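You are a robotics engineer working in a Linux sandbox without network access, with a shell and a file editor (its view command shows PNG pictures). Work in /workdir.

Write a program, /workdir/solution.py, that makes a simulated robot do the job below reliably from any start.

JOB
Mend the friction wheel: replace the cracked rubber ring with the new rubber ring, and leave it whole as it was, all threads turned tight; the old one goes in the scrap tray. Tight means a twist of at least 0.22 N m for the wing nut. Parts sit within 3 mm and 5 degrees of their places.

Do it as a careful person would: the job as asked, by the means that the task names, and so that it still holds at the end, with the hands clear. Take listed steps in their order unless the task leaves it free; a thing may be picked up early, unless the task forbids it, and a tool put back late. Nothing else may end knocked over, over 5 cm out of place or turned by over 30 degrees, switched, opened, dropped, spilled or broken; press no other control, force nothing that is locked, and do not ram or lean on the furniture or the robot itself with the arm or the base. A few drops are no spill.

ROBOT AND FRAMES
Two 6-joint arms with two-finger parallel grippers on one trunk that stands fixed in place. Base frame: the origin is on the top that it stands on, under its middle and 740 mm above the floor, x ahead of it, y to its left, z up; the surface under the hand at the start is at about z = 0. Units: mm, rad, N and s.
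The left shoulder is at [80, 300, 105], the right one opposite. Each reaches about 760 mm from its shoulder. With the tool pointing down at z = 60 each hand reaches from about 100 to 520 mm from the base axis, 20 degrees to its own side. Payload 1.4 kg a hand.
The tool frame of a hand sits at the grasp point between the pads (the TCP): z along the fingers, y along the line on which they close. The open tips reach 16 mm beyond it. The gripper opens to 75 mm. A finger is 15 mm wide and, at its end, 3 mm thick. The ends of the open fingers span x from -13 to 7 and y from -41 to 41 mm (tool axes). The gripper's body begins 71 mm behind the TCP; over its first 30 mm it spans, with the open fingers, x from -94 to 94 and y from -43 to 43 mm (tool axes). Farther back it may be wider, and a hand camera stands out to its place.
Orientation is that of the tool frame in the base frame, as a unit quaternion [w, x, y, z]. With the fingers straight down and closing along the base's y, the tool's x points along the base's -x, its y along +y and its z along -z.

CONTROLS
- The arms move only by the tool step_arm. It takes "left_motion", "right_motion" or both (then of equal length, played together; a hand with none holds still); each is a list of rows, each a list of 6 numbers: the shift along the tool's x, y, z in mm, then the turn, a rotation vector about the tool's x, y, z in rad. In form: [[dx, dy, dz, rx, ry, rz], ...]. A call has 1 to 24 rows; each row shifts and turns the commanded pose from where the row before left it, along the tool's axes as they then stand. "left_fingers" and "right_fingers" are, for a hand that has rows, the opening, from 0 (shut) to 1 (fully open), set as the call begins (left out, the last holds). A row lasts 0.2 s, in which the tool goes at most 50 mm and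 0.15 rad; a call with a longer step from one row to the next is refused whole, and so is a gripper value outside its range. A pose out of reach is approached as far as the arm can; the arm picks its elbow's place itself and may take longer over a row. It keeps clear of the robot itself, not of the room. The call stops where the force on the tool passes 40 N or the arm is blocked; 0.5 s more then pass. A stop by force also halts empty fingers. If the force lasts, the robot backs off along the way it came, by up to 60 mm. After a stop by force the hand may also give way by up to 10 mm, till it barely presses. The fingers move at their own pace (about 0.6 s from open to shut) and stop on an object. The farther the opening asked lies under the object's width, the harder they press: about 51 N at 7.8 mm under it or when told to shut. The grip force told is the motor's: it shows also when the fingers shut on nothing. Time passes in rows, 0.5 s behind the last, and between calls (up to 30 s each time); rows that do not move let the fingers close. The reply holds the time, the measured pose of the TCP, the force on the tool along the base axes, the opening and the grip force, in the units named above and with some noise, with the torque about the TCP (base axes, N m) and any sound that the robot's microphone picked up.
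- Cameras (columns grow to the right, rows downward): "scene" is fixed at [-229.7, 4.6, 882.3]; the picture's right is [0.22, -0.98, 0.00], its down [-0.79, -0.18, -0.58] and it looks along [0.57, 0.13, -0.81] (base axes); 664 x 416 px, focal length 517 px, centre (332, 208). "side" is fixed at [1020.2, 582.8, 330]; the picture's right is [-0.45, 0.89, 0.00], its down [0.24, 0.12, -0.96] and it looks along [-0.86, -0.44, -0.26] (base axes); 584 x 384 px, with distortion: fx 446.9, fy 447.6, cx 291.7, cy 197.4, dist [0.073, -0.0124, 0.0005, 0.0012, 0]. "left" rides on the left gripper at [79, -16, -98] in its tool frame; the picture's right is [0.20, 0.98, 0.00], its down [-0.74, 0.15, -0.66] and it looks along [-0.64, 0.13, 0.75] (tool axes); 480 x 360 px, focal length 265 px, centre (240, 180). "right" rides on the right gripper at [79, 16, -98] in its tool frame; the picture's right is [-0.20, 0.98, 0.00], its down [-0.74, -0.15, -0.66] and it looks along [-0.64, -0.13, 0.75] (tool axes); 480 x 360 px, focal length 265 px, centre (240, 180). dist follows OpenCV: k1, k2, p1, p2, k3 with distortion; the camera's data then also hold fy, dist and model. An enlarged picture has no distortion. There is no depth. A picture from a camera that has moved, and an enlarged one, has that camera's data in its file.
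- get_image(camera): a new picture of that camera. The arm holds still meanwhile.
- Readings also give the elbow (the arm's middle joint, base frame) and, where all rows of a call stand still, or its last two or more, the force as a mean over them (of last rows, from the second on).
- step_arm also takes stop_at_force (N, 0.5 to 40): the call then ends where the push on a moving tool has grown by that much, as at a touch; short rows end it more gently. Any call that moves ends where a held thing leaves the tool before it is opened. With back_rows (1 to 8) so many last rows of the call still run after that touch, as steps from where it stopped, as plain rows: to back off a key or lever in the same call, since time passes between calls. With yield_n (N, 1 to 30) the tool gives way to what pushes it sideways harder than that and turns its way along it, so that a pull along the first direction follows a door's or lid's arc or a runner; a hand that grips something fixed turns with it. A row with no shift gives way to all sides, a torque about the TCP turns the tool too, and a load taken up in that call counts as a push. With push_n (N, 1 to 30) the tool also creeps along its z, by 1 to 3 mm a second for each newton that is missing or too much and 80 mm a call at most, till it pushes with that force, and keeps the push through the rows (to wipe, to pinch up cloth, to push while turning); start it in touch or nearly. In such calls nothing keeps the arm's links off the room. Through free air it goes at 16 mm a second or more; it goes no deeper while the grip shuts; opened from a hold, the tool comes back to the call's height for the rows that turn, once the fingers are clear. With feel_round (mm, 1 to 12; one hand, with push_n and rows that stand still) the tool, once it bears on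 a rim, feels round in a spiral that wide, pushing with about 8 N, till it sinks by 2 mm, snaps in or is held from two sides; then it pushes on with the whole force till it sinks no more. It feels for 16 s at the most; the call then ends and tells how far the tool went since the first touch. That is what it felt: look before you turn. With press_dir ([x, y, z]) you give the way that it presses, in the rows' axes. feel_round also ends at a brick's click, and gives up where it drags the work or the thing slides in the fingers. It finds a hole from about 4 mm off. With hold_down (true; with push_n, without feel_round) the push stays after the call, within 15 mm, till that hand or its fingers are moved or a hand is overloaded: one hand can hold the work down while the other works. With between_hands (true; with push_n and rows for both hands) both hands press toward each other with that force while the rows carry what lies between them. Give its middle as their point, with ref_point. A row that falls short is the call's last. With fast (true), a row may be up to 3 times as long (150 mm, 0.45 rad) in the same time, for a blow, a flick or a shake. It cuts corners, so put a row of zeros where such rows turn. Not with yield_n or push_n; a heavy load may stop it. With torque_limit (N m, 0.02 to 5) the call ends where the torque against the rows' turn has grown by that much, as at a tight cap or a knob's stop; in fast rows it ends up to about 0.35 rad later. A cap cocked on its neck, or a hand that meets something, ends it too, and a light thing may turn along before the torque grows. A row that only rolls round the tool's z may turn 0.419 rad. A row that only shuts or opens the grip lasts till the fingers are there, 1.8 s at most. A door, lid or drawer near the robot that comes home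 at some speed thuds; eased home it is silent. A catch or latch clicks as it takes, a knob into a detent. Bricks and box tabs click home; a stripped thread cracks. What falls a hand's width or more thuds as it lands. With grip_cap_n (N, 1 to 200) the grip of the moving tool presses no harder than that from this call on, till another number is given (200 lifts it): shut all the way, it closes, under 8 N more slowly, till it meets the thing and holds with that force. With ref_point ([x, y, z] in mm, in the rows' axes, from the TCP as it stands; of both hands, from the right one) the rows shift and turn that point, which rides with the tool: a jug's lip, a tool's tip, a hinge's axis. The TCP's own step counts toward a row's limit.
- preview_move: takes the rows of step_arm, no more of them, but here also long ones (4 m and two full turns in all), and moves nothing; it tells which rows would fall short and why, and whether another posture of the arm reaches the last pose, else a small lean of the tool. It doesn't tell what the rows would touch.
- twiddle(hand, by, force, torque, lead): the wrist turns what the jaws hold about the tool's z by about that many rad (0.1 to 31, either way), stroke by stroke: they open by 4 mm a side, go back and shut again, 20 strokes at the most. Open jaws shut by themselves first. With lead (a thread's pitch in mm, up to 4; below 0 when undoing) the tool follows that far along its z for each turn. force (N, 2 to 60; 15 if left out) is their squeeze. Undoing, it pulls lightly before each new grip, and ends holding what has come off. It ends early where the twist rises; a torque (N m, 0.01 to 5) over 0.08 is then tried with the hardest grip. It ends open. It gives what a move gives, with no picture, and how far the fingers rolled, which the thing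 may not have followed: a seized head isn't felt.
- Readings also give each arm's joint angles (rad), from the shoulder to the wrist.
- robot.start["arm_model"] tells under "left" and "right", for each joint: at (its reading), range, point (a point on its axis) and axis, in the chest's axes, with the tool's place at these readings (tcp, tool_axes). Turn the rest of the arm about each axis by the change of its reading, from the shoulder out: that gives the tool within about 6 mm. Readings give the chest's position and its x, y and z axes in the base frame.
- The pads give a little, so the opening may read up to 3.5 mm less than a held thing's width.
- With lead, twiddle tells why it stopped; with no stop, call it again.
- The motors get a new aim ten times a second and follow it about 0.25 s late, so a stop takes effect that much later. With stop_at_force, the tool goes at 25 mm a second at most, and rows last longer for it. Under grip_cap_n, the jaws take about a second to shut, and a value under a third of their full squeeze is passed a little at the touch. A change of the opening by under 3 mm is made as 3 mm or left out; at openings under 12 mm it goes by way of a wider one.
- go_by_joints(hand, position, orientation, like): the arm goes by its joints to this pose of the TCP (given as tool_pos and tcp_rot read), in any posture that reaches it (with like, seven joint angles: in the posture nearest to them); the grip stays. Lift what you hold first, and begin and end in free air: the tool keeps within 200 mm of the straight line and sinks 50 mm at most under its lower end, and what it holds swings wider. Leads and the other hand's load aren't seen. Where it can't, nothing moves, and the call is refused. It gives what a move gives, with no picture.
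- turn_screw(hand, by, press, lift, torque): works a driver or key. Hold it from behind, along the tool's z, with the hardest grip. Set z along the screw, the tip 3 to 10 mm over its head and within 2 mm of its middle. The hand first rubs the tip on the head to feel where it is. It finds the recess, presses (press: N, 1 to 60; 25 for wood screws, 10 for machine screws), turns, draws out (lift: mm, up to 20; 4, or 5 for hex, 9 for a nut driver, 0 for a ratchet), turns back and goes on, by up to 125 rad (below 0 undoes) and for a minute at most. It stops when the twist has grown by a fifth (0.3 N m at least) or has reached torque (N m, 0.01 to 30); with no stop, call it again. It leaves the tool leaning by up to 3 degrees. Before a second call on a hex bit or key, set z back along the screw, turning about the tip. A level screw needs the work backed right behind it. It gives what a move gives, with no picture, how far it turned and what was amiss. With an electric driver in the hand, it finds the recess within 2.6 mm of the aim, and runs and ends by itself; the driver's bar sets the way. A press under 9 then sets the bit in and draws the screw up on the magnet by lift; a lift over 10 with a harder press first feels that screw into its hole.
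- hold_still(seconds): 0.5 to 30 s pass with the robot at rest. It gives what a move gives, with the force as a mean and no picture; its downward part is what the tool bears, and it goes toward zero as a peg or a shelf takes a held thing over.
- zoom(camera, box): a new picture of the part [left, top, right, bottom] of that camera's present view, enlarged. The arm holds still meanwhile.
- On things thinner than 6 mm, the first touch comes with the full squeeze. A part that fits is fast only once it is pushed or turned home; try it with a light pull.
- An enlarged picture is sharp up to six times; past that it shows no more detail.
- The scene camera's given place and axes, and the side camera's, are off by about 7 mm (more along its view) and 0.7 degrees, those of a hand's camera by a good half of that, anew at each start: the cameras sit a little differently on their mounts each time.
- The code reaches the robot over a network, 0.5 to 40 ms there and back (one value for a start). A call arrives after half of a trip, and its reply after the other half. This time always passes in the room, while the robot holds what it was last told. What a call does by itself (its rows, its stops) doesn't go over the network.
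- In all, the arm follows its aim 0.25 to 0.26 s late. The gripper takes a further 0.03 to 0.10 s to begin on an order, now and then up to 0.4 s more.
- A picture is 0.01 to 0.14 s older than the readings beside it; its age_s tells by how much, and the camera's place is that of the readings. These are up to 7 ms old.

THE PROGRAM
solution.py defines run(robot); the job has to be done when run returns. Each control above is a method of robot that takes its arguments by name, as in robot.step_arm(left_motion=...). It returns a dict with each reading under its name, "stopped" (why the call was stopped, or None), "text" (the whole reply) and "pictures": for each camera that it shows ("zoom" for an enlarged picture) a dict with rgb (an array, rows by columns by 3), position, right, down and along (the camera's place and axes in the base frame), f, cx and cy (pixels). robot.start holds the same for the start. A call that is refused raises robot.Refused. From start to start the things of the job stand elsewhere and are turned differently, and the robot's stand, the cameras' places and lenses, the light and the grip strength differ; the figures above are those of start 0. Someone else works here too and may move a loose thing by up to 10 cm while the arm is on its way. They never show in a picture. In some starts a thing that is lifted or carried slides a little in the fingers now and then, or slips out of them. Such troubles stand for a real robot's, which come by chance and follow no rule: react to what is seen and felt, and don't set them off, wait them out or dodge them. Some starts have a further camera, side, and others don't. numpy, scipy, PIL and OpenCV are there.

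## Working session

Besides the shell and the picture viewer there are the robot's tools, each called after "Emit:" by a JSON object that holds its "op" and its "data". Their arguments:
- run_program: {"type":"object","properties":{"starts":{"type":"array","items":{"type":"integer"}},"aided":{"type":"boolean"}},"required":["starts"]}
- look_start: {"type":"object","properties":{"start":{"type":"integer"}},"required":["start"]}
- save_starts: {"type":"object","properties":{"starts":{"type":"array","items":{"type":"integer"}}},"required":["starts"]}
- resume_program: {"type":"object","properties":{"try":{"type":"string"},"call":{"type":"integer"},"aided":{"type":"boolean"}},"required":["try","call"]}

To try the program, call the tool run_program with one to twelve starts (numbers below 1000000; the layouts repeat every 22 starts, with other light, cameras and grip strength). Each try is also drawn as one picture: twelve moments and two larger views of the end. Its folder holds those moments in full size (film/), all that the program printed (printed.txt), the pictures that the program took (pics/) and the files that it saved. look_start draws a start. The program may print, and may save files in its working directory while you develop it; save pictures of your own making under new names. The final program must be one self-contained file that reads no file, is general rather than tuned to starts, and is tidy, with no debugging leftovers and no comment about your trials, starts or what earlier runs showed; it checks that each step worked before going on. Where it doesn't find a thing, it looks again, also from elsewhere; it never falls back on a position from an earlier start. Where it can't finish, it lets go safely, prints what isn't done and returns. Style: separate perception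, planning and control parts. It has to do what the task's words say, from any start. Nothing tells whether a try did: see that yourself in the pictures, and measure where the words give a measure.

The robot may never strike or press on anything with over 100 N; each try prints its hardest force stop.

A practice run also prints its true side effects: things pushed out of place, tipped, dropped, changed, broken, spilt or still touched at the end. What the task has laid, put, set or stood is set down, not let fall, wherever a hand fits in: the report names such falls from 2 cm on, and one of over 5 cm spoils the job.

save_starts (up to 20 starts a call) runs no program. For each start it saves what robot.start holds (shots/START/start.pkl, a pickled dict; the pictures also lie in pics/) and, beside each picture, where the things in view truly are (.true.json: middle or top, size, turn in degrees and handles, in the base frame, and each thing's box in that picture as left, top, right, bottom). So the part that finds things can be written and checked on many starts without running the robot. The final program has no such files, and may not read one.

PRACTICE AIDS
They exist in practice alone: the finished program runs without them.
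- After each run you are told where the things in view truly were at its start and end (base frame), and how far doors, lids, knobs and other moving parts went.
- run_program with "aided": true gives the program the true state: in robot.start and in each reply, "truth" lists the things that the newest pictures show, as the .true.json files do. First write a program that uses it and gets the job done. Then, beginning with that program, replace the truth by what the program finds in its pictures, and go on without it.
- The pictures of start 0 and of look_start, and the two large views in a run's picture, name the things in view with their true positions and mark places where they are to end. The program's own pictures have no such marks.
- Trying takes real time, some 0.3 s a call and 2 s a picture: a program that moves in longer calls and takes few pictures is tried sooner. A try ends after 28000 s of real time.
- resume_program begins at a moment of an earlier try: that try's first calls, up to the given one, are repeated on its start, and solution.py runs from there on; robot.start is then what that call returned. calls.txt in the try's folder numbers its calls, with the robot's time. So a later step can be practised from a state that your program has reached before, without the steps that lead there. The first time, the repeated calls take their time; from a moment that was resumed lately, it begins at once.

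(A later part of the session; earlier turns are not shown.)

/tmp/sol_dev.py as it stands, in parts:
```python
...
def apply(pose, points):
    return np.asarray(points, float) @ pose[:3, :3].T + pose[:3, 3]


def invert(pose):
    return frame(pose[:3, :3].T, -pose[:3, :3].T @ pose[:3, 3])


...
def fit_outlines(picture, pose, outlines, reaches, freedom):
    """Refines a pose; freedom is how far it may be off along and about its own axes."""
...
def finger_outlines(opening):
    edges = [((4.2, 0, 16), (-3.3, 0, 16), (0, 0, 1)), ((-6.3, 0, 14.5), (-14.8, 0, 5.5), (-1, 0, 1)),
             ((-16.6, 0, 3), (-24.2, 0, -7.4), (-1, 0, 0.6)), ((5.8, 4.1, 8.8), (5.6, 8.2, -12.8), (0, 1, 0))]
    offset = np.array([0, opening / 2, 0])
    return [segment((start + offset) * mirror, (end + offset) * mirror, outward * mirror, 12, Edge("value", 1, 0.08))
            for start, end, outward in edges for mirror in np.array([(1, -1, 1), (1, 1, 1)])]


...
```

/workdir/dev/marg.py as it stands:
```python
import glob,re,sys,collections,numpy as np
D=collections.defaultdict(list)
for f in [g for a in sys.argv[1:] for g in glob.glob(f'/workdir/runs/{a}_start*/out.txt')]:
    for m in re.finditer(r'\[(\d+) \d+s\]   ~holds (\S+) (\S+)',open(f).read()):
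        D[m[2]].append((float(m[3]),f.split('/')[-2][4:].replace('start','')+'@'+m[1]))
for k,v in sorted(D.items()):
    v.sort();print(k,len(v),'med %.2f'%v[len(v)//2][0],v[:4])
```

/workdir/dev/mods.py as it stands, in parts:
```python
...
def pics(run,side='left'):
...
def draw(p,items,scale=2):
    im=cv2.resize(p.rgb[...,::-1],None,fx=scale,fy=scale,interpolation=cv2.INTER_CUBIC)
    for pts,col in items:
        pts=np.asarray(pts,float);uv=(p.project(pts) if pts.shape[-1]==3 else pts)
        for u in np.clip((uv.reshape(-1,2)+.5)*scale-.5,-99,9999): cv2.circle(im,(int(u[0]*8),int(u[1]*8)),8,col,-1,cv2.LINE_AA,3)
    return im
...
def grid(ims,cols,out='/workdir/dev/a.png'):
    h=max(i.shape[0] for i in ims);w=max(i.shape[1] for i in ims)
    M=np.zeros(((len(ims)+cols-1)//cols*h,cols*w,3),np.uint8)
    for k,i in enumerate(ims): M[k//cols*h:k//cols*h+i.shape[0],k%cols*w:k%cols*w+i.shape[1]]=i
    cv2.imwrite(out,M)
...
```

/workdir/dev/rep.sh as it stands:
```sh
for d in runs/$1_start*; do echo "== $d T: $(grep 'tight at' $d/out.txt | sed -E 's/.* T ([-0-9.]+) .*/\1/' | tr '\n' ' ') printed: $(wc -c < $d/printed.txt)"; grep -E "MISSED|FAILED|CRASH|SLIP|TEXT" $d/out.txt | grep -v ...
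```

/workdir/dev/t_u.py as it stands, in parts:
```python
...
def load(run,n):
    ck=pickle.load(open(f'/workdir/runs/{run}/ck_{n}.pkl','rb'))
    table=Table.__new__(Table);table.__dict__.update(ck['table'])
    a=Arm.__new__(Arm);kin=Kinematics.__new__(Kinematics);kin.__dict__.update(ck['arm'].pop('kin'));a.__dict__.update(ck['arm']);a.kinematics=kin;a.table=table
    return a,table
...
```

```bash
cd /workdir && sh dev/rep.sh 037; python dev/marg.py 037 | cut -c1-200; cat runs/037_start98/out.txt | cut -c1-200; cat > dev/t_c.py <<'E'
exec(open('/workdir/dev/mods.py').read())
ims=[]
for run,n in (('037_start98',3),('035_start95',2),('037_start99',1)):
  for p in pics(run)[:n]:
    p.hulls=[]
    L=pickle.load(open(f'runs/{run}/log.pkl','rb'))
    op=[r['left_opening'] for c,a,r in L[:p.index] if 'left_opening' in r][-1]
    os_=finger_outlines(op)
    fit=fit_outlines(p,p.tool,os_,[24,14,8,4,2],[6]*3+[0.002]*3)
    print(run,fit.support,fit.seen,(invert(fit.pose)@p.pose)[:3,3],p.focal)
    ims.append(draw(p,[(apply(p.tool,o.points),(255,0,0)) for o in os_]+[(apply(fit.pose,o.points),(0,0,255)) for o in os_],1.4))
grid(ims,3)
E
python dev/t_c.py
```

```text
== runs/037_start100 T: 0.61 0.8 0.53 0.53 0.76 0.54  printed: 0
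[377 681s] TEXT ["left hand out of reach, approached as far as the arm can: row 1 (row 1: the arm can't take that pose from this posture; short by 0.0 mm and 0.07 rad)"] 30.1
== runs/037_start101 T: 0.6 0.57 0.63 0.95 0.57 0.62  printed: 0
== runs/037_start102 T: 0.55 0.53 0.62 0.8 0.69 0.64  printed: 0
== runs/037_start103 T: 0.57 0.57 0.53 0.7 0.6 0.59  printed: 0
== runs/037_start104 T: 0.57 0.61 0.58 0.65 0.77 0.71  printed: 0
[507 969s] TEXT ["left hand out of reach, approached as far as the arm can: row 1 (row 1: the arm can't take that pose from this posture; short by 0.0 mm and 0.07 rad)"] 29.6
[557 1029s] TEXT ["left hand out of reach, approached as far as the arm can: row 1 (row 1: the arm can't take that pose from this posture; short by 0.0 mm and 0.07 rad)"] 30.4
== runs/037_start105 T: 0.72 0.55 0.61 0.67 0.58 0.61  printed: 0
== runs/037_start106 T: 0.62 0.58 0.7 0.58 0.75 0.56  printed: 0
== runs/037_start111 T: 0.58 0.53 0.68 0.54 0.58 0.56  printed: 0
== runs/037_start89 T: 0.76 0.63 0.62 0.78 0.82 0.73  printed: 0
== runs/037_start97 T: 0.64 0.68 0.55 0.71 0.59 0.55  printed: 0
[239 501s] MISSED the tray is nowhere to be seen
[258 530s] MISSED the tray is nowhere to be seen
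[277 560s] MISSED the tray is nowhere to be seen
[296 591s] MISSED the tray is nowhere to be seen
== runs/037_start98 T:  printed: 476
[8 10s] FAILED the left camera shows its fingers too poorly
== runs/037_start99 T: 0.53 0.54 0.75 0.91 0.75 0.76  printed: 0
[536 994s] TEXT ["left hand out of reach, approached as far as the arm can: row 1 (row 1: the arm can't take that pose from this posture; short by 0.0 mm and 0.07 rad)"] 29.7
[552 1014s] TEXT ["left hand out of reach, approached as far as the arm can: row 1 (row 1: the arm can't take that pose from this posture; short by 0.0 mm and 0.087 rad)"] 30.4
attempt>get_ready>calibrate_camera 19 med 1.48 [(0.71, '98@8'), (0.73, '98@4'), (0.9, '98@6'), (1.16, '99@4')]
attempt>get_ready>find_wheel 66 med 1.50 [(1.29, '89@12'), (1.3, '97@14'), (1.31, '102@10'), (1.33, '100@8')]
attempt>take_off_nut>sight_stud 33 med 1.70 [(1.37, '105@135'), (1.53, '102@32'), (1.57, '89@130'), (1.59, '101@140')]
get_ready>locate>find_wheel 11 med 1.56 [(1.44, '102@6'), (1.53, '106@6'), (1.54, '103@6'), (1.55, '89@6')]
locate>find_plate>fit_plate 44 med 1.89 [(1.63, '100@313'), (1.69, '102@191'), (1.7, '111@183'), (1.7, '111@307')]
locate>find_ring>fit_ring 55 med 1.77 [(1.48, '100@212'), (1.5, '111@210'), (1.51, '97@212'), (1.53, '89@209')]
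put_plate>refit_load>fit_plate 11 med 1.87 [(1.77, '97@384'), (1.8, '101@295'), (1.82, '100@295'), (1.82, '99@297')]
put_ring>refit_load>fit_ring 22 med 2.14 [(1.82, '89@220'), (1.84, '89@256'), (1.86, '104@258'), (1.86, '99@262')]
run>attempt>inspect 15 med 1.67 [(1.53, '106@560'), (1.6, '103@546'), (1.6, '106@558'), (1.63, '97@632')]
scrap_old_ring>pick_ring>fit_ring 11 med 1.97 [(1.4, '105@219'), (1.62, '103@222'), (1.7, '99@216'), (1.89, '97@214')]
screw_on_nut>pick_nut>find_nut 33 med 1.51 [(1.43, '103@319'), (1.43, '106@317'), (1.46, '103@385'), (1.46, '104@447')]
screw_on_nut>start_nut>fit_stud 66 med 1.35 [(0.85, '106@456'), (0.9, '106@459'), (1.0, '100@471'), (1.0, '104@459')]
seat_new_ring>pick_ring>fit_ring 11 med 2.40 [(2.29, '106@253'), (2.37, '102@255'), (2.37, '103@258'), (2.37, '99@250')]
seat_plate>pick_plate>fit_plate 11 med 1.91 [(1.74, '97@375'), (1.75, '102@287'), (1.78, '111@282'), (1.83, '100@285')]
stand_nut>locate_nut>find_nut 65 med 1.57 [(1.43, '102@186'), (1.46, '102@440'), (1.46, '103@317'), (1.46, '106@445')]
start_nut>refit_load>fit_held_nut 33 med 1.84 [(1.67, '104@457'), (1.67, '89@459'), (1.73, '100@324'), (1.78, '101@325')]
survey>locate>find_tray 11 med 1.65 [(1.56, '102@20'), (1.64, '104@20'), (1.65, '101@24'), (1.65, '103@20')]
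take_off_nut>refit_load>fit_held_nut 33 med 1.95 [(1.48, '102@120'), (1.53, '102@69'), (1.64, '101@73'), (1.73, '101@125')]
take_off_plate>pick_plate>fit_plate 11 med 1.82 [(1.69, '111@185'), (1.7, '97@191'), (1.78, '102@193'), (1.78, '89@184')]
take_off_plate>refit_load>fit_plate 11 med 1.89 [(1.79, '97@196'), (1.81, '89@190'), (1.85, '104@196'), (1.85, '105@198')]
tray_floor>locate>find_tray 44 med 1.65 [(0.73, '97@275'), (0.78, '97@222'), (0.79, '97@244'), (0.79, '97@256')]
[0 0s] ===== find the wheel (ck 18)
[4 6s] camera [ 6  0 11  0 12  0 11  2] [12 12 12 12 12 12 12 12] [ 77.2 -19.4 -96.9]
[4 6s]   ~holds attempt>get_ready>calibrate_camera 0.73 [ 6  0 11  0 12  0 11  2] [12 12 12 12 12 12 12 12]
[6 8s] camera [12  0 12  1 12  0 12  3] [12 12 12 12 12 12 12 12] [ 77.3 -19.5 -97.3]
[6 8s]   ~holds attempt>get_ready>calibrate_camera 0.90 [12  0 12  1 12  0 12  3] [12 12 12 12 12 12 12 12]
[8 10s] camera [12  0  6  0 10  0 11  2] [12 12 12 12 12 12 12 12] [ 77.9 -19.4 -98.2]
[8 10s]   ~holds attempt>get_ready>calibrate_camera 0.71 [12  0  6  0 10  0 11  2] [12 12 12 12 12 12 12 12]
[8 10s] FAILED the left camera shows its fingers too poorly
[14 19s] real 24.276238679885864
037_start98 [ 6  0 11  0 12  0 11  2] [12 12 12 12 12 12 12 12] [ 77.17 -19.38 -96.92] 541.7
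037_start98 [12  0 12  1 12  0 12  3] [12 12 12 12 12 12 12 12] [ 77.33 -19.46 -97.29] 541.7
037_start98 [12  0  6  0 10  0 11  2] [12 12 12 12 12 12 12 12] [ 77.85 -19.37 -98.17] 541.7
035_start95 [12  0 11  0  7  0  7 10] [12 12 12 12 12 12 12 12] [  82.3   -10.7  -103.82] 539.4
035_start95 [12 12 12 12 12 11 12 11] [12 12 12 12 12 12 12 12] [  82.58  -10.73 -105.39] 539.4
037_start99 [ 0 12  2 12 10 12  8 11] [12 12 12 12 12 12 12 12] [ 78.97 -15.15 -97.51] 542.5
```

View /workdir/dev/a.png

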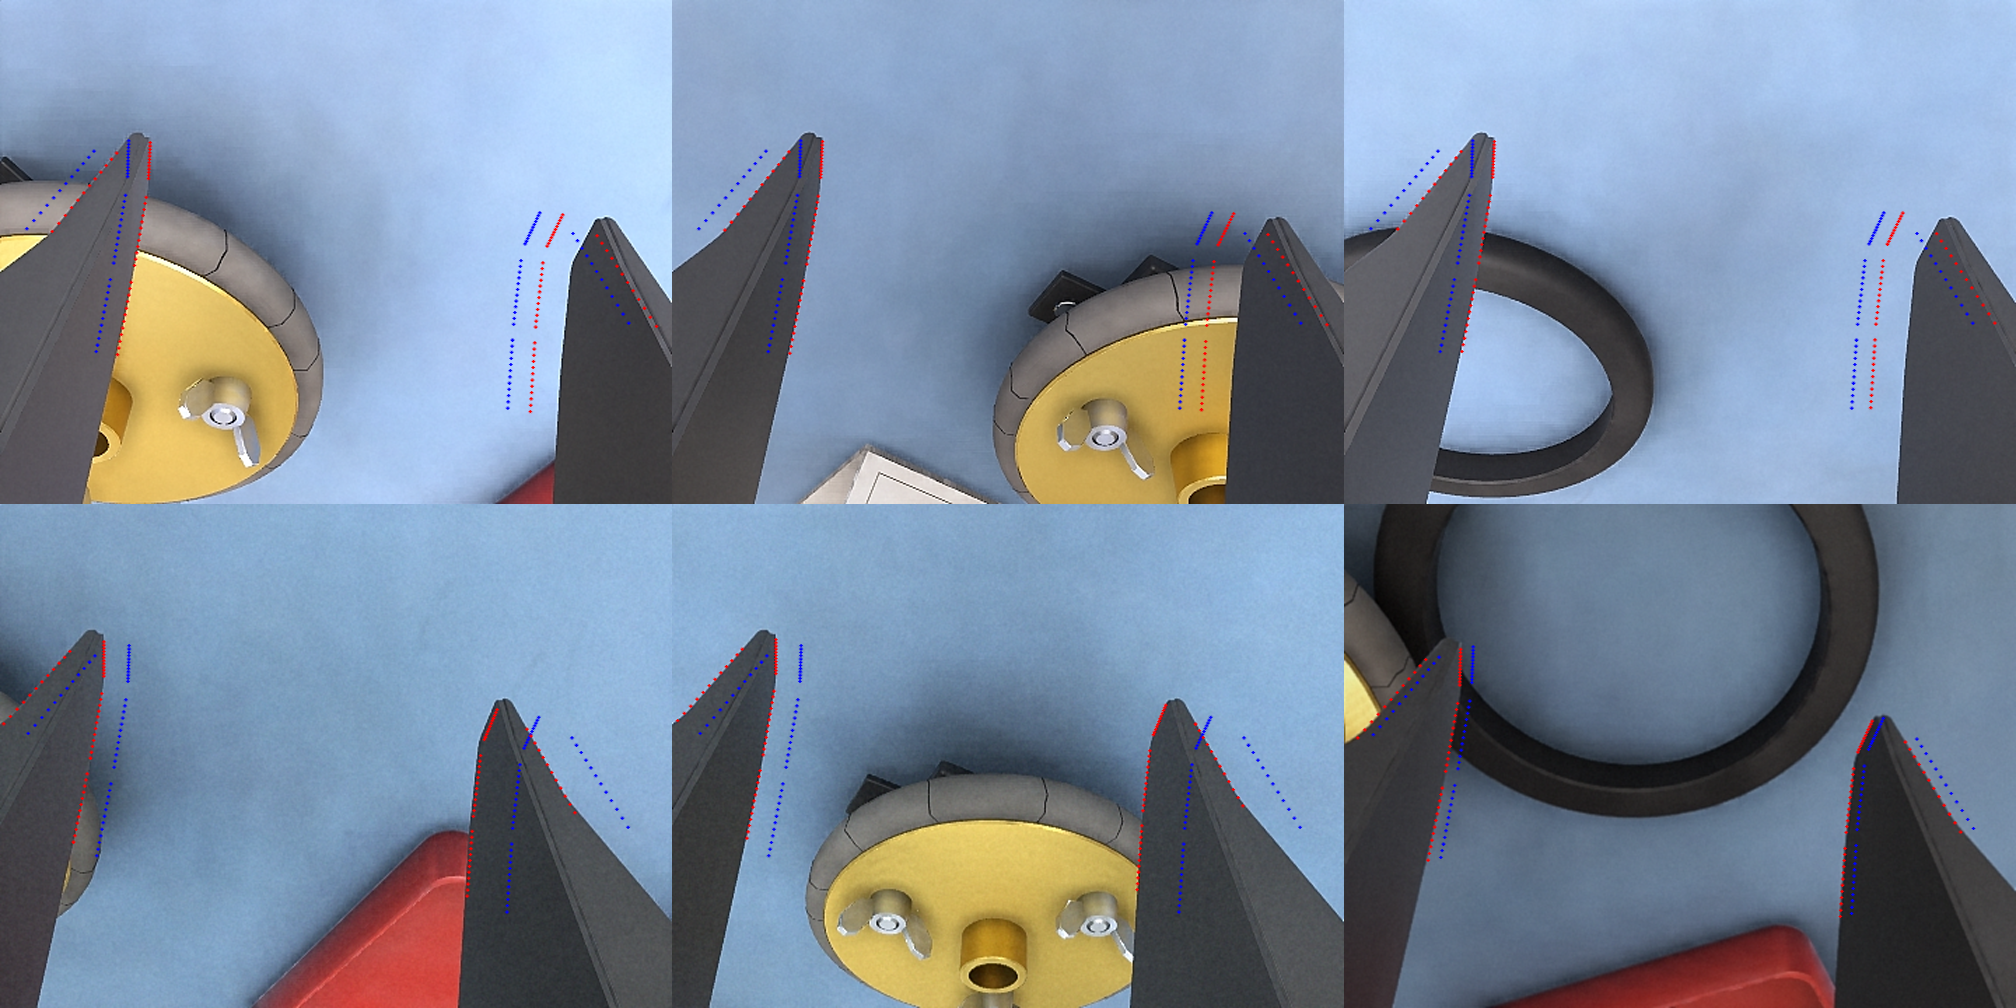

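```bash
cd /workdir && cp -r src src_037 && ls src dev && cat src/p0.py src/p1.py
```

```text
dev:
a.png
b.png
b.py
ba.py
build.sh
cams.py
ck_bare.pkl
col.py
dbg.py
dead.py
e1.py
e2.py
e3.py
e4.py
e5.py
e6.py
ed.py
err.py
fba.py
fing.py
g1.py
g2.py
head.py
hull.py
kin.py
last.sh
lay.py
leaf.py
lg.py
lib.py
load.py
m0.png
m1.png
m2.png
m3.png
marg.py
mods.py
mont.py
mt.py
play.py
poses.pkl
reach.py
rec.py
rep.sh
resp.py
sm.sh
t1.py
t3.py
t_a.py
t_c.py
t_d0.py
t_d1.py
t_d2.py
t_d3.py
t_find.py
t_fine.py
t_fine2.py
t_held.py
t_lag.py
t_map.py
t_nut.py
t_p.py
t_plan.py
t_q.py
t_r.py
t_s.py
t_s2.py
t_s3.py
t_spot.py
t_u.py
t_v.py
t_w.py
t_x.py
t_y.py
t_z.py
t_z2.py
t_z3.py
tail.py
v1.py
vis0.py
wing.py
x.sh
x10.py
x11.py
x7.py
x8.py
x9.py
xd.py
xh.py
xl.py
xm.py
xn.py
xp.py
xs.py

src:
p0.py
p1.py
p2.py
p3.py
p4.py
"""Replaces the rubber ring of the friction wheel.

One arm undoes the three wing nuts, parks them and the clamp plate on the table, lays the
cracked ring in the scrap tray, seats the new ring, and puts the plate and the nuts back.
The other arm only helps to search, and fetches the new ring if that lies out of reach.

Units are mm, rad, N and N m. A pose is a 4 x 4 matrix. The origin of a part lies in the
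middle of its underside; that of the wheel lies on the table, with x towards a stud.
"""
import itertools
from collections import namedtuple
from contextlib import suppress
from copy import copy
from functools import cached_property, partial

import cv2
import numpy as np
from scipy.optimize import least_squares
from scipy.spatial.transform import Rotation

# --------------------------------------------------------------------------------------
# Dimensions
# --------------------------------------------------------------------------------------

DISC_R, DISC_TOP = 68.0, 30.0
STUD_ANGLES = np.arange(3) * 2 * np.pi / 3
STUDS = 45.0 * np.stack([np.cos(STUD_ANGLES), np.sin(STUD_ANGLES), np.zeros(3)], 1)
STUD_R, STUD_TOP, STUD_TOP_R, PITCH = 4.0, 58.5, 3.1, 1.25
STUD_HEAD = np.array([(STUD_R, 57.4), (STUD_TOP_R, STUD_TOP)])
RING_R, RING_WALL_R, RING_H = 76.0, 68.0, 16.0
RING_SECTION = np.array([(60, 0.7), (60.7, 0), (70, 0), (73.2, 1.6), (75.2, 4.5), (76, 8),
                         (75.2, 11.5), (73.2, 14.4), (70, 16), (60.7, 16), (60, 15.3)])
PLATE_SEAT = DISC_TOP + RING_H
PLATE_R, PLATE_H, PLATE_EDGE, HOLE_R = 68.0, 2.5, 1.5, 4.7
HUB_R, HUB_BORE, HUB_TOP = 12.45, 9.3, 20.6
NUT_SEAT = PLATE_SEAT + PLATE_H
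NUT_R, NUT_FOOT_R, NUT_BORE, NUT_H, WING_R = 6.7, 7.7, 4.4, 10.0, 18.0
WING = np.array([(6.5, 10.2), (11.2, 18), (14.8, 20), (17.7, 18.4), (WING_R, 13), (13.2, 4.9), (7, 3)])
WING_CREST = np.array([(8.5, 12.5), (10, 15), (11.5, 17.5), (13.2, 18.5), (15, 19.5), (16.2, 18.5)])
TRAY_HALF, TRAY_FLOOR, TRAY_RIM = 100.0, 4.0, 30.0
TRAY_SECTION = np.array([(95, 0), (TRAY_HALF, TRAY_RIM)])
TIP, FULL_OPENING = 16.0, 75.0


# --------------------------------------------------------------------------------------
# Geometry
# --------------------------------------------------------------------------------------

def frame(rotation, position):
    pose = np.eye(4)
    pose[:3, :3], pose[:3, 3] = rotation, position
    return pose


def apply(pose, points):
    return np.asarray(points, float) @ pose[:3, :3].T + pose[:3, 3]


def invert(pose):
    return frame(pose[:3, :3].T, -pose[:3, :3].T @ pose[:3, 3])


def turn(vector):
    return cv2.Rodrigues(np.asarray(vector, float))[0]


def from_step(step):
    return frame(turn(step[3:6]), step[:3])


def to_step(pose):
    return np.r_[pose[:3, 3], Rotation.from_matrix(pose[:3, :3]).as_rotvec()]


def shift(x=0.0, y=0.0, z=0.0):
    return frame(np.eye(3), [x, y, z])


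def spin(angle):
    return frame(turn([0, 0, angle]), [0, 0, 0])


def flat(position, yaw=0.0):
    return frame(turn([0, 0, yaw]), position)


def at_height(point, height):
    return np.array([point[0], point[1], height], float)


def facing(pose, yaw):
    """This pose turned about its own z to a yaw."""
    return pose @ spin(yaw - yaw_of(pose))


def tool_down(position, heading, lean=0.0):
    """A tool that points down, its camera facing the heading and its fingers leaning that way."""
    return frame(turn([0, 0, heading]) @ turn([0, -lean, 0]) @ np.diag([-1.0, 1.0, -1.0]), position)


def yaw_of(pose):
    return np.arctan2(pose[1, 0], pose[0, 0])


def tilt_of(pose):
    return np.arccos(np.clip(pose[2, 2], -1, 1))


def heading_of(tool):
    return np.arctan2(-tool[0, 1], tool[1, 1])


def wrap(angle, period=2 * np.pi):
    return (angle + period / 2) % period - period / 2


def direction(angle):
    return np.stack([np.cos(angle), np.sin(angle), np.zeros_like(angle)], -1)


def apart(first, second):
    """The level distance between points."""
    return np.linalg.norm(np.asarray(first)[..., :2] - np.asarray(second)[..., :2], axis=-1)


def orthonormal(matrix):
    u, _, v = np.linalg.svd(matrix)
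    return u @ v


# --------------------------------------------------------------------------------------
# Perception: pictures
# --------------------------------------------------------------------------------------

TABLE_COLOUR = np.array([0.82, 1.0, 1.17])
FINGER_HULLS = (
    np.array([(6, 0, 16), (6, 2.5, 15), (-5, 0, 16), (-15.5, 0, 5), (-25, 0, -8), (6, 8.5, -14),
              (6, 11, -27), (12, 0, -27), (-38, 0, -30)]),
    np.array([(6, 11, -27), (12, 0, -27), (-38, 0, -30), (-55, 0, -68), (20, 0, -68), (20, 16, -70), (0, 40, -66)]))
PALM_HULL = np.array([(x, y, z) for x, z in ((-26, -66), (10, -90)) for y in (-110, 110)])


def gripper_hulls(tool, opening):
    fingers = [(hull + [0, opening / 2, 0]) * [1, side, 1] for hull in FINGER_HULLS for side in (-1, 1)]
    return [apply(tool, hull) for hull in fingers + [PALM_HULL]]


def ring_hulls(pose, section=RING_SECTION):
    sections = [apply(pose @ spin(angle), np.insert(section, 1, 0, 1)) for angle in np.linspace(0, 2 * np.pi, 25)]
    return [np.r_[first, second] for first, second in zip(sections, sections[1:])]


def round_hull(centre, *levels):
    """The hull of circles round an upright axis, each given by radius and height."""
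    return np.concatenate([radius * direction(np.arange(16) * np.pi / 8) + at_height(centre, height) for radius, height in levels])


def nut_hulls(pose):
    wings = [[(side * radius, y, height) for radius, height in WING for y in (-1.5, 1.5)] for side in (-1, 1)]
    return [apply(pose, hull) for hull in wings + [round_hull((0, 0), (NUT_FOOT_R, 0), (NUT_R, NUT_H))]]


def colour_balance(rgb):
    """Gains that take a camera's colour cast away, judged by the table, the bluest large thing."""
    pixels = cv2.GaussianBlur(rgb.astype(np.float32), (0, 0), 2)[::4, ::4].reshape(-1, 3)
    pixels = pixels[pixels[:, 2] > 80]
    blueness = (pixels[:, 2] - pixels[:, 0]) / (pixels[:, 2] + pixels[:, 0])
    table = np.median(pixels[blueness > np.percentile(blueness, 80)], 0)
    return (TABLE_COLOUR * table[1] / table).astype(np.float32)


class Picture:
    """A picture with its camera's pose and the convex hulls that block its view.

    Its properties are maps of one feature each.
    """

    def __init__(self, raw, balance, pose=None, hulls=()):
        self.rgb, self.balance = raw["rgb"], balance
        self.focal = raw["f"]
        self.centre = np.array([raw["cx"], raw["cy"]]) - 0.5
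        axes = orthonormal(np.stack([raw["right"], raw["down"], raw["along"]], 1))
        self.pose = frame(axes, raw["position"]) if pose is None else pose
        self.hulls = list(hulls)

    @property
    def eye(self):
        return self.pose[:3, 3]

    def past(self, hulls):
        """This picture with more hulls in its way."""
        other = copy(self)
        other.hulls = self.hulls + hulls
        vars(other).pop("hidden", None)
        return other

    def project(self, points):
        local = apply(invert(self.pose), points)
        return self.centre + self.focal * local[..., :2] / np.maximum(local[..., 2:], 1e-3)

    def sample(self, feature, pixels):
        """A feature at these pixels; NaN outside the picture."""
        grid = np.clip(pixels, -9, 9000).astype(np.float32)
        values = cv2.remap(getattr(self, feature).astype(np.float32), grid.reshape(len(grid), -1, 2), None,
                           cv2.INTER_LINEAR, borderMode=cv2.BORDER_CONSTANT, borderValue=float("nan"))
        return values.reshape(grid.shape[:-1])

    def shows(self, mask, points):
        """Whether these points of the room appear within a mask and clear of the gripper."""
        pixels = self.project(points)
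        return (self.sample(mask, pixels) > 0.5) & (self.sample("hidden", pixels) < 0.5)

    def sees(self, points):
        return self.sample("hidden", self.project(points)) < 0.5

    @cached_property
    def smooth(self):
        return cv2.GaussianBlur(self.rgb.astype(np.float32), (0, 0), 0.7) * self.balance

    @cached_property
    def value(self):
        return self.smooth.max(2) / 100

    @cached_property
    def brightness(self):
        return np.log(self.smooth.mean(2) + 10)

    @cached_property
    def goldness(self):
        return np.clip(self.smooth[..., :2].min(2) - self.smooth[..., 2], 0, None) / 100

    @cached_property
    def blueness(self):
        return (self.smooth[..., 2] - self.smooth[..., 0]) / (self.smooth[..., 2] + self.smooth[..., 0] + 10)

    @cached_property
    def greyness(self):
        return np.clip(1 - np.maximum(self.blueness / 0.15, -self.blueness / 0.22), 0, 1) * ~self.black

    @cached_property
    def redness(self):
        return (self.smooth[..., 0] - self.smooth[..., 1:].max(2)) / (self.smooth[..., 0] + 20)

    @cached_property
    def unlike_brown(self):
        return self.brightness + 3 * np.abs(self.blueness + 0.07)

    @cached_property
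    def gold(self):
        return (self.goldness * 100 / (self.smooth[..., :2].max(2) + 20) > 0.27) & ~self.red

    @cached_property
    def red(self):
        return self.redness > 0.35

    @cached_property
    def table_value(self):
        blue = (self.blueness > 0.11) & (self.value > 0.7)
        return np.median(self.value[blue]) if blue.mean() > 0.02 else 1.5

    @cached_property
    def table(self):
        return (self.blueness > 0.105) & (self.value > 0.55 * self.table_value) & (self.value < 1.6 * self.table_value)

    @cached_property
    def black(self):
        return (self.value < 0.5 * self.table_value) & (self.blueness < 0.09) & ~self.red

    @cached_property
    def brown(self):
        dull = (self.value > 0.42 * self.table_value) & (self.value < 1.25 * self.table_value)
        return dull & (self.blueness < -0.02) & ~self.red & ~self.gold

    @cached_property
    def hidden(self):
        mask = np.zeros(self.rgb.shape[:2], np.uint8)
        for hull in self.hulls:
            cv2.fillConvexPoly(mask, cv2.convexHull(self.project(hull).round().astype(np.int32)), 1)
        size = 2 * int(1 + self.focal / 250) + 1
        return cv2.dilate(mask, np.ones((size, size), np.uint8))


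# --------------------------------------------------------------------------------------
# Perception: fitting the outlines of a part to the edges in a picture
# --------------------------------------------------------------------------------------

# At an outline, the feature rises outwards (sign 1), falls (-1) or does either (0).
Outline = namedtuple("Outline", "points along outward feature sign threshold")
Edge = namedtuple("Edge", "feature sign threshold")


class Fit(namedtuple("Fit", "pose support seen")):
    """A part's pose and, for each outline, how many points met an edge and how many were in view."""

    def holds(self, share=0.5, least=30):
        DEBUG.margin(self, share, least)  # dev
        return self.support.sum() >= max(least, share * self.seen.sum())


def circle(centre, radius, count, edge):
    outward = direction(np.arange(count) * 2 * np.pi / count)
    return Outline(np.asarray(centre) + radius * outward, np.cross([0, 0, 1.0], outward), outward, *edge)


def segment(start, end, outward, count, edge):
    start, end = np.asarray(start, float), np.asarray(end, float)
    along = np.tile((end - start) / np.linalg.norm(end - start), (count, 1))
    return Outline(np.linspace(start, end, count), along, np.tile(np.asarray(outward, float), (count, 1)), *edge)


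def silhouette(centre, section, eye, outer, count, edge):
    """The outer or inner silhouette, seen from the eye, of a round part with this (radius, height) section."""
    outline, eye = circle(centre, 0, count, edge), eye - centre
    angles = np.arctan2(section[:, 0] - (outline.outward @ eye)[:, None], eye[2] - section[:, 1])
    radii, heights = section[angles.argmax(1) if outer else angles.argmin(1)].T
    return outline._replace(points=outline.points + outline.outward * radii[:, None] + np.outer(heights, [0, 0, 1]))


def find_edges(picture, pose, outline, reach):
    """The strongest edge within so many pixels across each point of an outline."""
    at = picture.project(apply(pose, outline.points))
    tangent = picture.project(apply(pose, outline.points + 0.1 * outline.along)) - at
    normal = tangent[:, ::-1] * [1, -1] / (np.linalg.norm(tangent, axis=1, keepdims=True) + 1e-9)
    outward = picture.project(apply(pose, outline.points + 0.1 * outline.outward)) - at
    normal *= np.sign((outward * normal).sum(1, keepdims=True))
    offsets = np.arange(-reach - 1, reach + 1.01, 0.5)
    profile = picture.sample(outline.feature, at[:, None] + offsets[:, None] * normal[:, None])
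    slope = np.nan_to_num(profile[:, 4:] - profile[:, :-4])
    slope = slope * outline.sign if outline.sign else np.abs(slope)
    rows, best = np.arange(len(at)), slope.argmax(1)
    peak = np.clip(best, 1, slope.shape[1] - 2)
    before, top, after = (slope[rows, peak + k] for k in (-1, 0, 1))
    fraction = np.clip(0.25 * (before - after) / np.minimum(before - 2 * top + after, -1e-9), -0.5, 0.5)
    edges = at + (offsets[peak + 2] + fraction)[:, None] * normal
    visible = picture.sample("hidden", at) < 0.1
    found = visible & (best == peak) & (top > outline.threshold) & (picture.sample("hidden", edges) < 0.1)
    return visible, found, edges, normal


def fit_outlines(picture, pose, outlines, reaches, freedom):
    """Refines a pose; freedom is how far it may be off along and about its own axes."""
    freedom, step = np.asarray(freedom, float), np.zeros(6)
    points = np.concatenate([outline.points for outline in outlines])

    def misfit(trial):
        return ((picture.project(apply(pose @ from_step(trial * freedom), points)) - edges) * normals).sum(1)

    for reach in reaches:
        matches = [find_edges(picture, pose @ from_step(step * freedom), outline, reach) for outline in outlines]
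        visible, found, edges, normals = (np.concatenate(column) for column in zip(*matches))
        for scale in np.geomspace(reach / 2, max(0.4, reach / 8), 6):
            error = misfit(step)
            slopes = np.stack([(misfit(step + 1e-4 * unit) - error) / 1e-4 for unit in np.eye(6)], 1) * found[:, None]
            weighted = slopes.T / (scale ** 2 + error ** 2)
< truncated lines 458-479 >
..., 48, ANY_EDGE),
            circle((0, 0, height + HUB_TOP), HUB_R, 48, ANY_EDGE)]


def hole_outlines(eye):
    section = np.array([(HOLE_R, 0), (HOLE_R, PLATE_H)])
    return [silhouette(stud, section, eye, False, 32, INTO_GOLD) for stud in STUDS]


def stud_outlines(studs=range(3)):
    return [circle(STUDS[k] + [0, 0, STUD_TOP], STUD_TOP_R, 24, ANY_EDGE) for k in studs]


def stud_head_outlines(stud, eye):
    """The flanks and the far side of a stud's head, against the plate."""
    edge, away = Edge("blueness", -1, 0.08), direction(np.arctan2(*(stud - eye)[1::-1]))
    head = silhouette(stud, STUD_HEAD, eye, True, 48, edge)
    far = head.outward @ away > 0
    sides = np.outer([1, -1], np.cross(away, [0, 0, 1]))
    return [Outline(head.points[far], head.along[far], head.outward[far], *edge)] + [
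        segment(at_height(stud + STUD_R * side, STUD_TOP - 5), at_height(stud + STUD_R * side, STUD_TOP - 1), side, 6, edge)
        for side in sides]


def wheel_outlines(nuts):
    """The wheel with its plate on and tight nuts on these studs."""
    return (plate_outlines(PLATE_SEAT) + stud_outlines(k for k in range(3) if k not in nuts)
            + [circle(STUDS[k] + [0, 0, NUT_SEAT + NUT_H], NUT_R, 32, INTO_GOLD) for k in nuts])


def ring_outlines(eye, mask):
    feature, threshold = ("value", 0.14) if mask == "black" else ("unlike_brown", 0.07)
    return [silhouette(np.zeros(3), RING_SECTION, eye, sign > 0, 120, Edge(feature, sign, threshold)) for sign in (1, -1)]


# --------------------------------------------------------------------------------------
# Perception: finding the things
# --------------------------------------------------------------------------------------

CELL = 5.0
GRID = np.stack(np.meshgrid(np.arange(0, 900, CELL), np.arange(-750, 750, CELL), [0.0], indexing="ij"), -1)[:, :, 0]
Spot = namedtuple("Spot", "pose score")


def from_above(picture, mask, height):
    """A mask as it lies on the table's grid, for things at this height."""
    points = GRID + [0, 0, height]
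    steep = apart(points, picture.eye) < 3.5 * (picture.eye[2] - height)
    return picture.shows(mask, points) & steep


def spot_round(picture, height, bands, spokes=24):
    """The middle of the round thing that best shows each band's mask at that band's radius."""
    maps = {mask: from_above(picture, mask, height) for _, mask in bands}
    votes = np.zeros(GRID.shape[:2], np.float32)
    for way in direction(np.arange(spokes) * 2 * np.pi / spokes)[:, :2]:
        votes += np.all([np.roll(maps[mask], -np.round(radius * way / CELL).astype(int), (0, 1)) for radius, mask in bands], 0)
    votes = cv2.GaussianBlur(votes, (0, 0), 1.0) / spokes
    best = np.unravel_index(votes.argmax(), votes.shape)
    return Spot(flat(GRID[best]), votes[best])


def spot_wheel(picture):
    return spot_round(picture, PLATE_SEAT, [(28, "gold"), (60, "gold"), (90, "table")])


def spot_plate(picture):
    return spot_round(picture, PLATE_H, [(28, "gold"), (60, "gold"), (78, "table")])


def spot_ring(picture, mask):
    return spot_round(picture, RING_H / 2, [(38, "table"), (RING_WALL_R, mask), (97, "table")])


def spot_tray(picture):
    """The square that holds the most red and the least bare table."""
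    red, table = from_above(picture, "red", TRAY_RIM / 2), from_above(picture, "table", TRAY_RIM / 2)
    evidence = red.astype(np.float32) - table
    x, y = np.meshgrid(*[np.arange(-30, 31) * CELL] * 2, indexing="ij")
    best = Spot(None, -np.inf)
    for yaw in np.radians(np.arange(0, 90, 5)):
        extent = np.maximum(abs(x * np.cos(yaw) + y * np.sin(yaw)), abs(y * np.cos(yaw) - x * np.sin(yaw)))
        square = (extent < TRAY_HALF + CELL).astype(np.float32)
        scores = cv2.filter2D(evidence, -1, square / square.sum(), borderType=cv2.BORDER_CONSTANT)
        at = np.unravel_index(scores.argmax(), scores.shape)
        if scores[at] > best.score:
            best = Spot(flat(GRID[at], yaw), scores[at])
    return best


def stud_yaw(picture, pose, height):
    """The turn of a plate that lays its three studs, holes or nuts on what isn't gold."""
    marks = np.concatenate([circle(stud + [0, 0, height], radius, 12, ANY_EDGE).points for stud in STUDS for radius in (2, 4)])
    yaws = np.radians(np.arange(120.0))
    points = np.array([apply(pose @ spin(yaw), marks) for yaw in yaws])
    hits = (picture.sees(points) & ~picture.shows("gold", points)).sum(1)
    return yaws[np.convolve(np.tile(hits, 3), np.ones(5), "same")[120:240].argmax()]


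def best_guess(score, mean, spread, count=1200, rounds=10):
    """Narrows a cloud of guesses down to the one that scores best."""
    noise = np.random.default_rng(0).standard_normal((rounds, count, len(mean)))
    for scatter in noise:
        guesses = mean + spread * scatter
        best = guesses[np.argsort(score(guesses))[-count // 25:]]
        mean, spread = best.mean(0), 0.3 * np.asarray(spread) + best.std(0)
    return mean


def rough_round(picture, near, mask, inside, outside):
    """The pose, level or not, of a round part that shows a mask at some radii and not at others."""
    points = np.concatenate([circle(np.zeros(3), radius, 24, ANY_EDGE).points for radius in inside + outside])
    weights = np.repeat([1 / len(inside)] * len(inside) + [-0.7 / len(outside)] * len(outside), 24)

    def score(steps):
        turned = np.einsum("nij,pj->npi", Rotation.from_rotvec(steps[:, 3:]).as_matrix(), points)
        return picture.shows(mask, turned + steps[:, None, :3]) @ weights - 10 * (steps[:, 3:] ** 2).sum(1)

    return from_step(best_guess(score, np.r_[at_height(near[:3, 3], 25), 0, 0, 0], [30, 30, 20, 0.2, 0.2, 0]))


def find_wheel(picture, near):
    """The whole wheel, nuts on."""
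    outlines, freedom = wheel_outlines(range(3)), [10, 10, 10, 0.07, 0.07, 0.1]
    pose = fit_outlines(picture, near, outlines[:1], [28, 20, 12, 5], [12, 12, 10, 0.07, 0.07, 0]).pose
    pose = pose @ spin(stud_yaw(picture, pose, NUT_SEAT + NUT_H))
    pose = fit_outlines(picture, pose, outlines[:1] + outlines[3:], [10, 5], freedom).pose
    fit = fit_outlines(picture, pose, outlines, [3, 2], freedom)
    return fit.pose if fit.holds(0.55, 120) else None


def fit_plate(picture, pose, slack=4.0):
    """The plate keeps its yaw unless two of its holes show."""
    eye, freedom = apply(invert(pose), picture.eye), [slack] * 3 + [slack / 80] * 3
    rim = fit_outlines(picture, pose, plate_outlines()[:1], [4 * slack, 2 * slack, 4], freedom[:5] + [0]).pose
    turned = rim @ spin(wrap(stud_yaw(picture, rim, PLATE_EDGE), 2 * np.pi / 3))
    fit = fit_outlines(picture, turned, plate_outlines() + hole_outlines(eye), [4, 3, 2], freedom)
    if not fit.holds(0.45, 100):
        return None
    return fit.pose if (fit.support[3:] > 8).sum() >= 2 else facing(fit.pose, yaw_of(pose))


def find_plate(picture, near):
    return fit_plate(picture, rough_round(picture, near, "gold", [30, 63], [73]))


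def fit_ring(picture, pose, mask, slack=4.0, share=0.4):
    for reaches in ([3 * slack, 1.5 * slack], [4, 2]):
        outlines = ring_outlines(apply(invert(pose), picture.eye), mask)
        fit = fit_outlines(picture, pose, outlines, reaches, [slack] * 3 + [slack / 100] * 2 + [0])
        pose = fit.pose
    return pose if fit.holds(share, 50) else None


def find_ring(picture, near, mask):
    return fit_ring(picture, rough_round(picture, near, mask, [63, 73], [50, 86]) @ shift(z=-RING_H / 2), mask, 6.0, 0.5)


def find_tray(picture, pose):
    for reaches in ([30, 15], [6, 3]):
        sides = silhouette(np.zeros(3), TRAY_SECTION, apply(invert(pose), picture.eye), True, 4, ANY_EDGE)
        outlines = [segment(middle - 80 * along, middle + 80 * along, outward, 30, Edge("redness", -1, 0.15))
                    for middle, along, outward in zip(*sides[:3])]
        fit = fit_outlines(picture, pose, outlines, reaches, [15, 15, 7, 0.015, 0.015, 0.09])
        pose = fit.pose
    return pose if (fit.support >= 6).sum() >= 3 and fit.holds(0.6) else None


def wing_yaw(picture, nut, feature):
    """The turn of an upright nut that lays the crests of its wings on the least of a background's feature."""
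    crests = np.array([(side * radius, y, height) for radius, height in WING_CREST for side in (-1, 1) for y in (-1, 0, 1)])
    yaws = np.radians(np.arange(0, 180, 3.0))
    points = np.array([apply(nut @ spin(yaw), crests) for yaw in yaws])
    values = picture.sample(feature, picture.project(points))
    background = np.nanmedian(values)
    evidence = np.where(picture.sees(points), background - values, 0).sum(1)
    return yaws[np.convolve(np.tile(evidence, 3), np.ones(3), "same")[60:120].argmax()]


def nut_outlines(outer=ANY_EDGE, inner=ANY_EDGE):
    """The edges of a nut's top face; its flanks mirror what is round it."""
    return [circle((0, 0, NUT_H), NUT_R, 60, outer), circle((0, 0, NUT_H), NUT_BORE, 40, inner)]


def patch(middle, extent, cell):
    steps = np.arange(-extent, extent + cell / 2, cell)
    return np.stack(np.meshgrid(steps, steps, [0.0], indexing="ij"), -1)[:, :, 0] + middle


def grey_at(picture, points):
    return np.nan_to_num(picture.sample("greyness", picture.project(points))) * picture.sees(points)


def band_mean(image, inner, outer, cell):
    """For each cell of an image, the mean between two distances round it."""
    radius = apart(patch(np.zeros(3), cell * np.ceil(outer / cell), cell), [0, 0])
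    band = ((radius >= inner) & (radius < outer)).astype(np.float32)
    return cv2.filter2D(image.astype(np.float32), -1, band / band.sum())


def spot_nut(picture, near, within):
    """The upright nut that shows best within so far of a place: a grey top round a bore."""
    points = patch(near + [0, 0, NUT_H], within + 12, 0.7)
    grey = grey_at(picture, points)
    scores = band_mean(grey, NUT_BORE + 0.5, NUT_R - 0.5, 0.7) - band_mean(grey, NUT_R + 1, NUT_R + 4, 0.7)
    scores *= (apart(points, near) < within) * band_mean(picture.sees(points), 0, NUT_R + 4, 0.7)
    best = np.unravel_index(scores.argmax(), scores.shape)
    return Spot(flat(at_height(points[best], near[2])), scores[best])


def find_nut(picture, near, within):
    """A nut standing on the table, with x along its wings."""
    spot = spot_nut(picture, near, within)
    if spot.score < 0.3:
        return None
    outlines = nut_outlines(Edge("blueness", 1, 0.04), Edge("blueness", -1, 0.04))
    fit = fit_outlines(picture, spot.pose, outlines, [5, 3, 2], [2, 2, 1, 0, 0, 0])
    return fit.pose @ spin(wing_yaw(picture, fit.pose, "blueness")) if fit.holds(0.35, 25) else None


def nut_height(picture, stud):
    """How high the underside of the nut on a stud is; None if the stud is bare."""
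    spot = spot_nut(picture, at_height(stud, (NUT_SEAT + STUD_TOP) / 2), 8)
    top = apply(spot.pose, [0, 0, NUT_H])
    drop = (picture.eye[2] - top[2]) * apart(picture.eye, stud) / apart(picture.eye, top)
    return picture.eye[2] - drop - NUT_H if spot.score > 0.54 else None


def spot_stray_nut(picture, near, within):
    """The lone grey patch that shows best within so far of a point of the ground."""
    points = patch(near + [0, 0, 8], within + 40, 2.0)
    grey, seen = grey_at(picture, points), band_mean(picture.sees(points), 26, 36, 2.0)
    scores = band_mean(grey, 0, 10, 2.0) + band_mean(grey, 0, 20, 2.0) - 4 * band_mean(grey, 26, 36, 2.0) / (seen + 0.01)
    scores *= (apart(points, near) < within) & (seen > 0.2)
    best = np.unravel_index(scores.argmax(), scores.shape)
    return Spot(flat(at_height(points[best], near[2])), scores[best])


def grounded(nut):
    """A nut's pose, moved up or down till it touches the table."""
    return shift(z=-np.concatenate(nut_hulls(nut))[:, 2].min()) @ nut


# A nut comes to rest upright, on its flank, on the tips of its wings, or upside down.
NUT_RESTS = [grounded(from_step([0, 0, 0, tilt, 0, 0]) @ shift(z=-NUT_H)) for tilt in np.radians([0, 99, 119, 180])]


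def nut_image(pose, eye, cell):
    """Where on the ground a nut looks grey from an eye; a standing one does so only with the faces that look up."""
    size, hulls, shades = int(35 / cell), nut_hulls(pose), [1, 1, 1]
    if abs(pose[2, 2]) > 0.99:
        outer, height, edge = (NUT_R, NUT_H, slice(0, 8)) if pose[2, 2] > 0 else (NUT_FOOT_R, 0, slice(8, None))
        face, bore = (apply(pose, round_hull((0, 0), (radius, height))) for radius in (outer, NUT_BORE))
        hulls, shades = hulls + [face, bore, hulls[0][edge], hulls[1][edge]], [0.25, 0.25, 0.25, 1, 0.25, 1, 1]
    image = np.zeros((2 * size + 1, 2 * size + 1), np.float32)
    for hull, shade in zip(hulls, shades):
        ground = hull + (hull - eye) * hull[:, 2:] / (eye[2] - hull[:, 2:])
        cv2.fillConvexPoly(image, cv2.convexHull((ground[:, 1::-1] / cell + size).round().astype(np.int32)), shade)
    return image


def match_nut(picture, ground, cell=0.7):
    """The resting nut near a point of the ground that is most like what is grey there."""
    points, places = patch(ground, 35 + 14, cell), patch(ground, 14, cell)
    seen, grey = picture.sees(points).astype(np.float32), grey_at(picture, points).astype(np.float32)
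    best = Spot(None, -np.inf)
    for pose in [spin(yaw) @ rest for rest in NUT_RESTS for yaw in np.radians(np.arange(0, 360, 5))]:
        image = nut_image(pose, picture.eye - ground, cell)
        overlap, weight = cv2.matchTemplate(grey, image, cv2.TM_CCORR), cv2.matchTemplate(seen, image ** 2, cv2.TM_CCORR)
        scores = overlap / np.sqrt(np.maximum(weight, 0.7 * np.sum(image ** 2)))
        at = np.unravel_index(scores.argmax(), scores.shape)
        if scores[at] > best.score:
            best = Spot(shift(*places[at]) @ pose, scores[at])
    return best._replace(score=best.score / (np.linalg.norm(grey[apart(points, best.pose[:3, 3]) < 30]) + 1))


def fit_held_nut(picture, pose):
    """A nut between the fingers, which fix its place along y."""
    pose = fit_outlines(picture, pose, nut_outlines(), [30, 15, 6], [3, 0.3, 2, 0, 0, 0]).pose
    fit = fit_outlines(picture, pose, nut_outlines(), [5, 2], [2, 0.3, 2, 0, 0.05, 0])
    return fit.pose if fit.holds(0.45, 30) else None


def fit_stud(picture, stud):
    """The place of a bare stud that stands out of the plate."""
    outlines = stud_head_outlines(np.zeros(3), picture.eye - stud)
    fit = fit_outlines(picture, flat(stud), outlines, [picture.focal / 50, picture.focal / 150 + 1, 2], [2, 2, 0, 0, 0, 0])
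    return fit.pose[:3, 3] if fit.holds(0.55, 20) else None


# For each large thing: how it is spotted from afar, and how and from what height its pose is found.
Finder = namedtuple("Finder", "spot find height", defaults=[220.0])
RING_MASKS = {"old ring": "brown", "new ring": "black"}
FINDERS = {"wheel": Finder(spot_wheel, find_wheel), "plate": Finder(spot_plate, find_plate), "tray": Finder(spot_tray, find_tray, 300.0),
           **{name: Finder(partial(spot_ring, mask=mask), partial(find_ring, mask=mask)) for name, mask in RING_MASKS.items()}}
```

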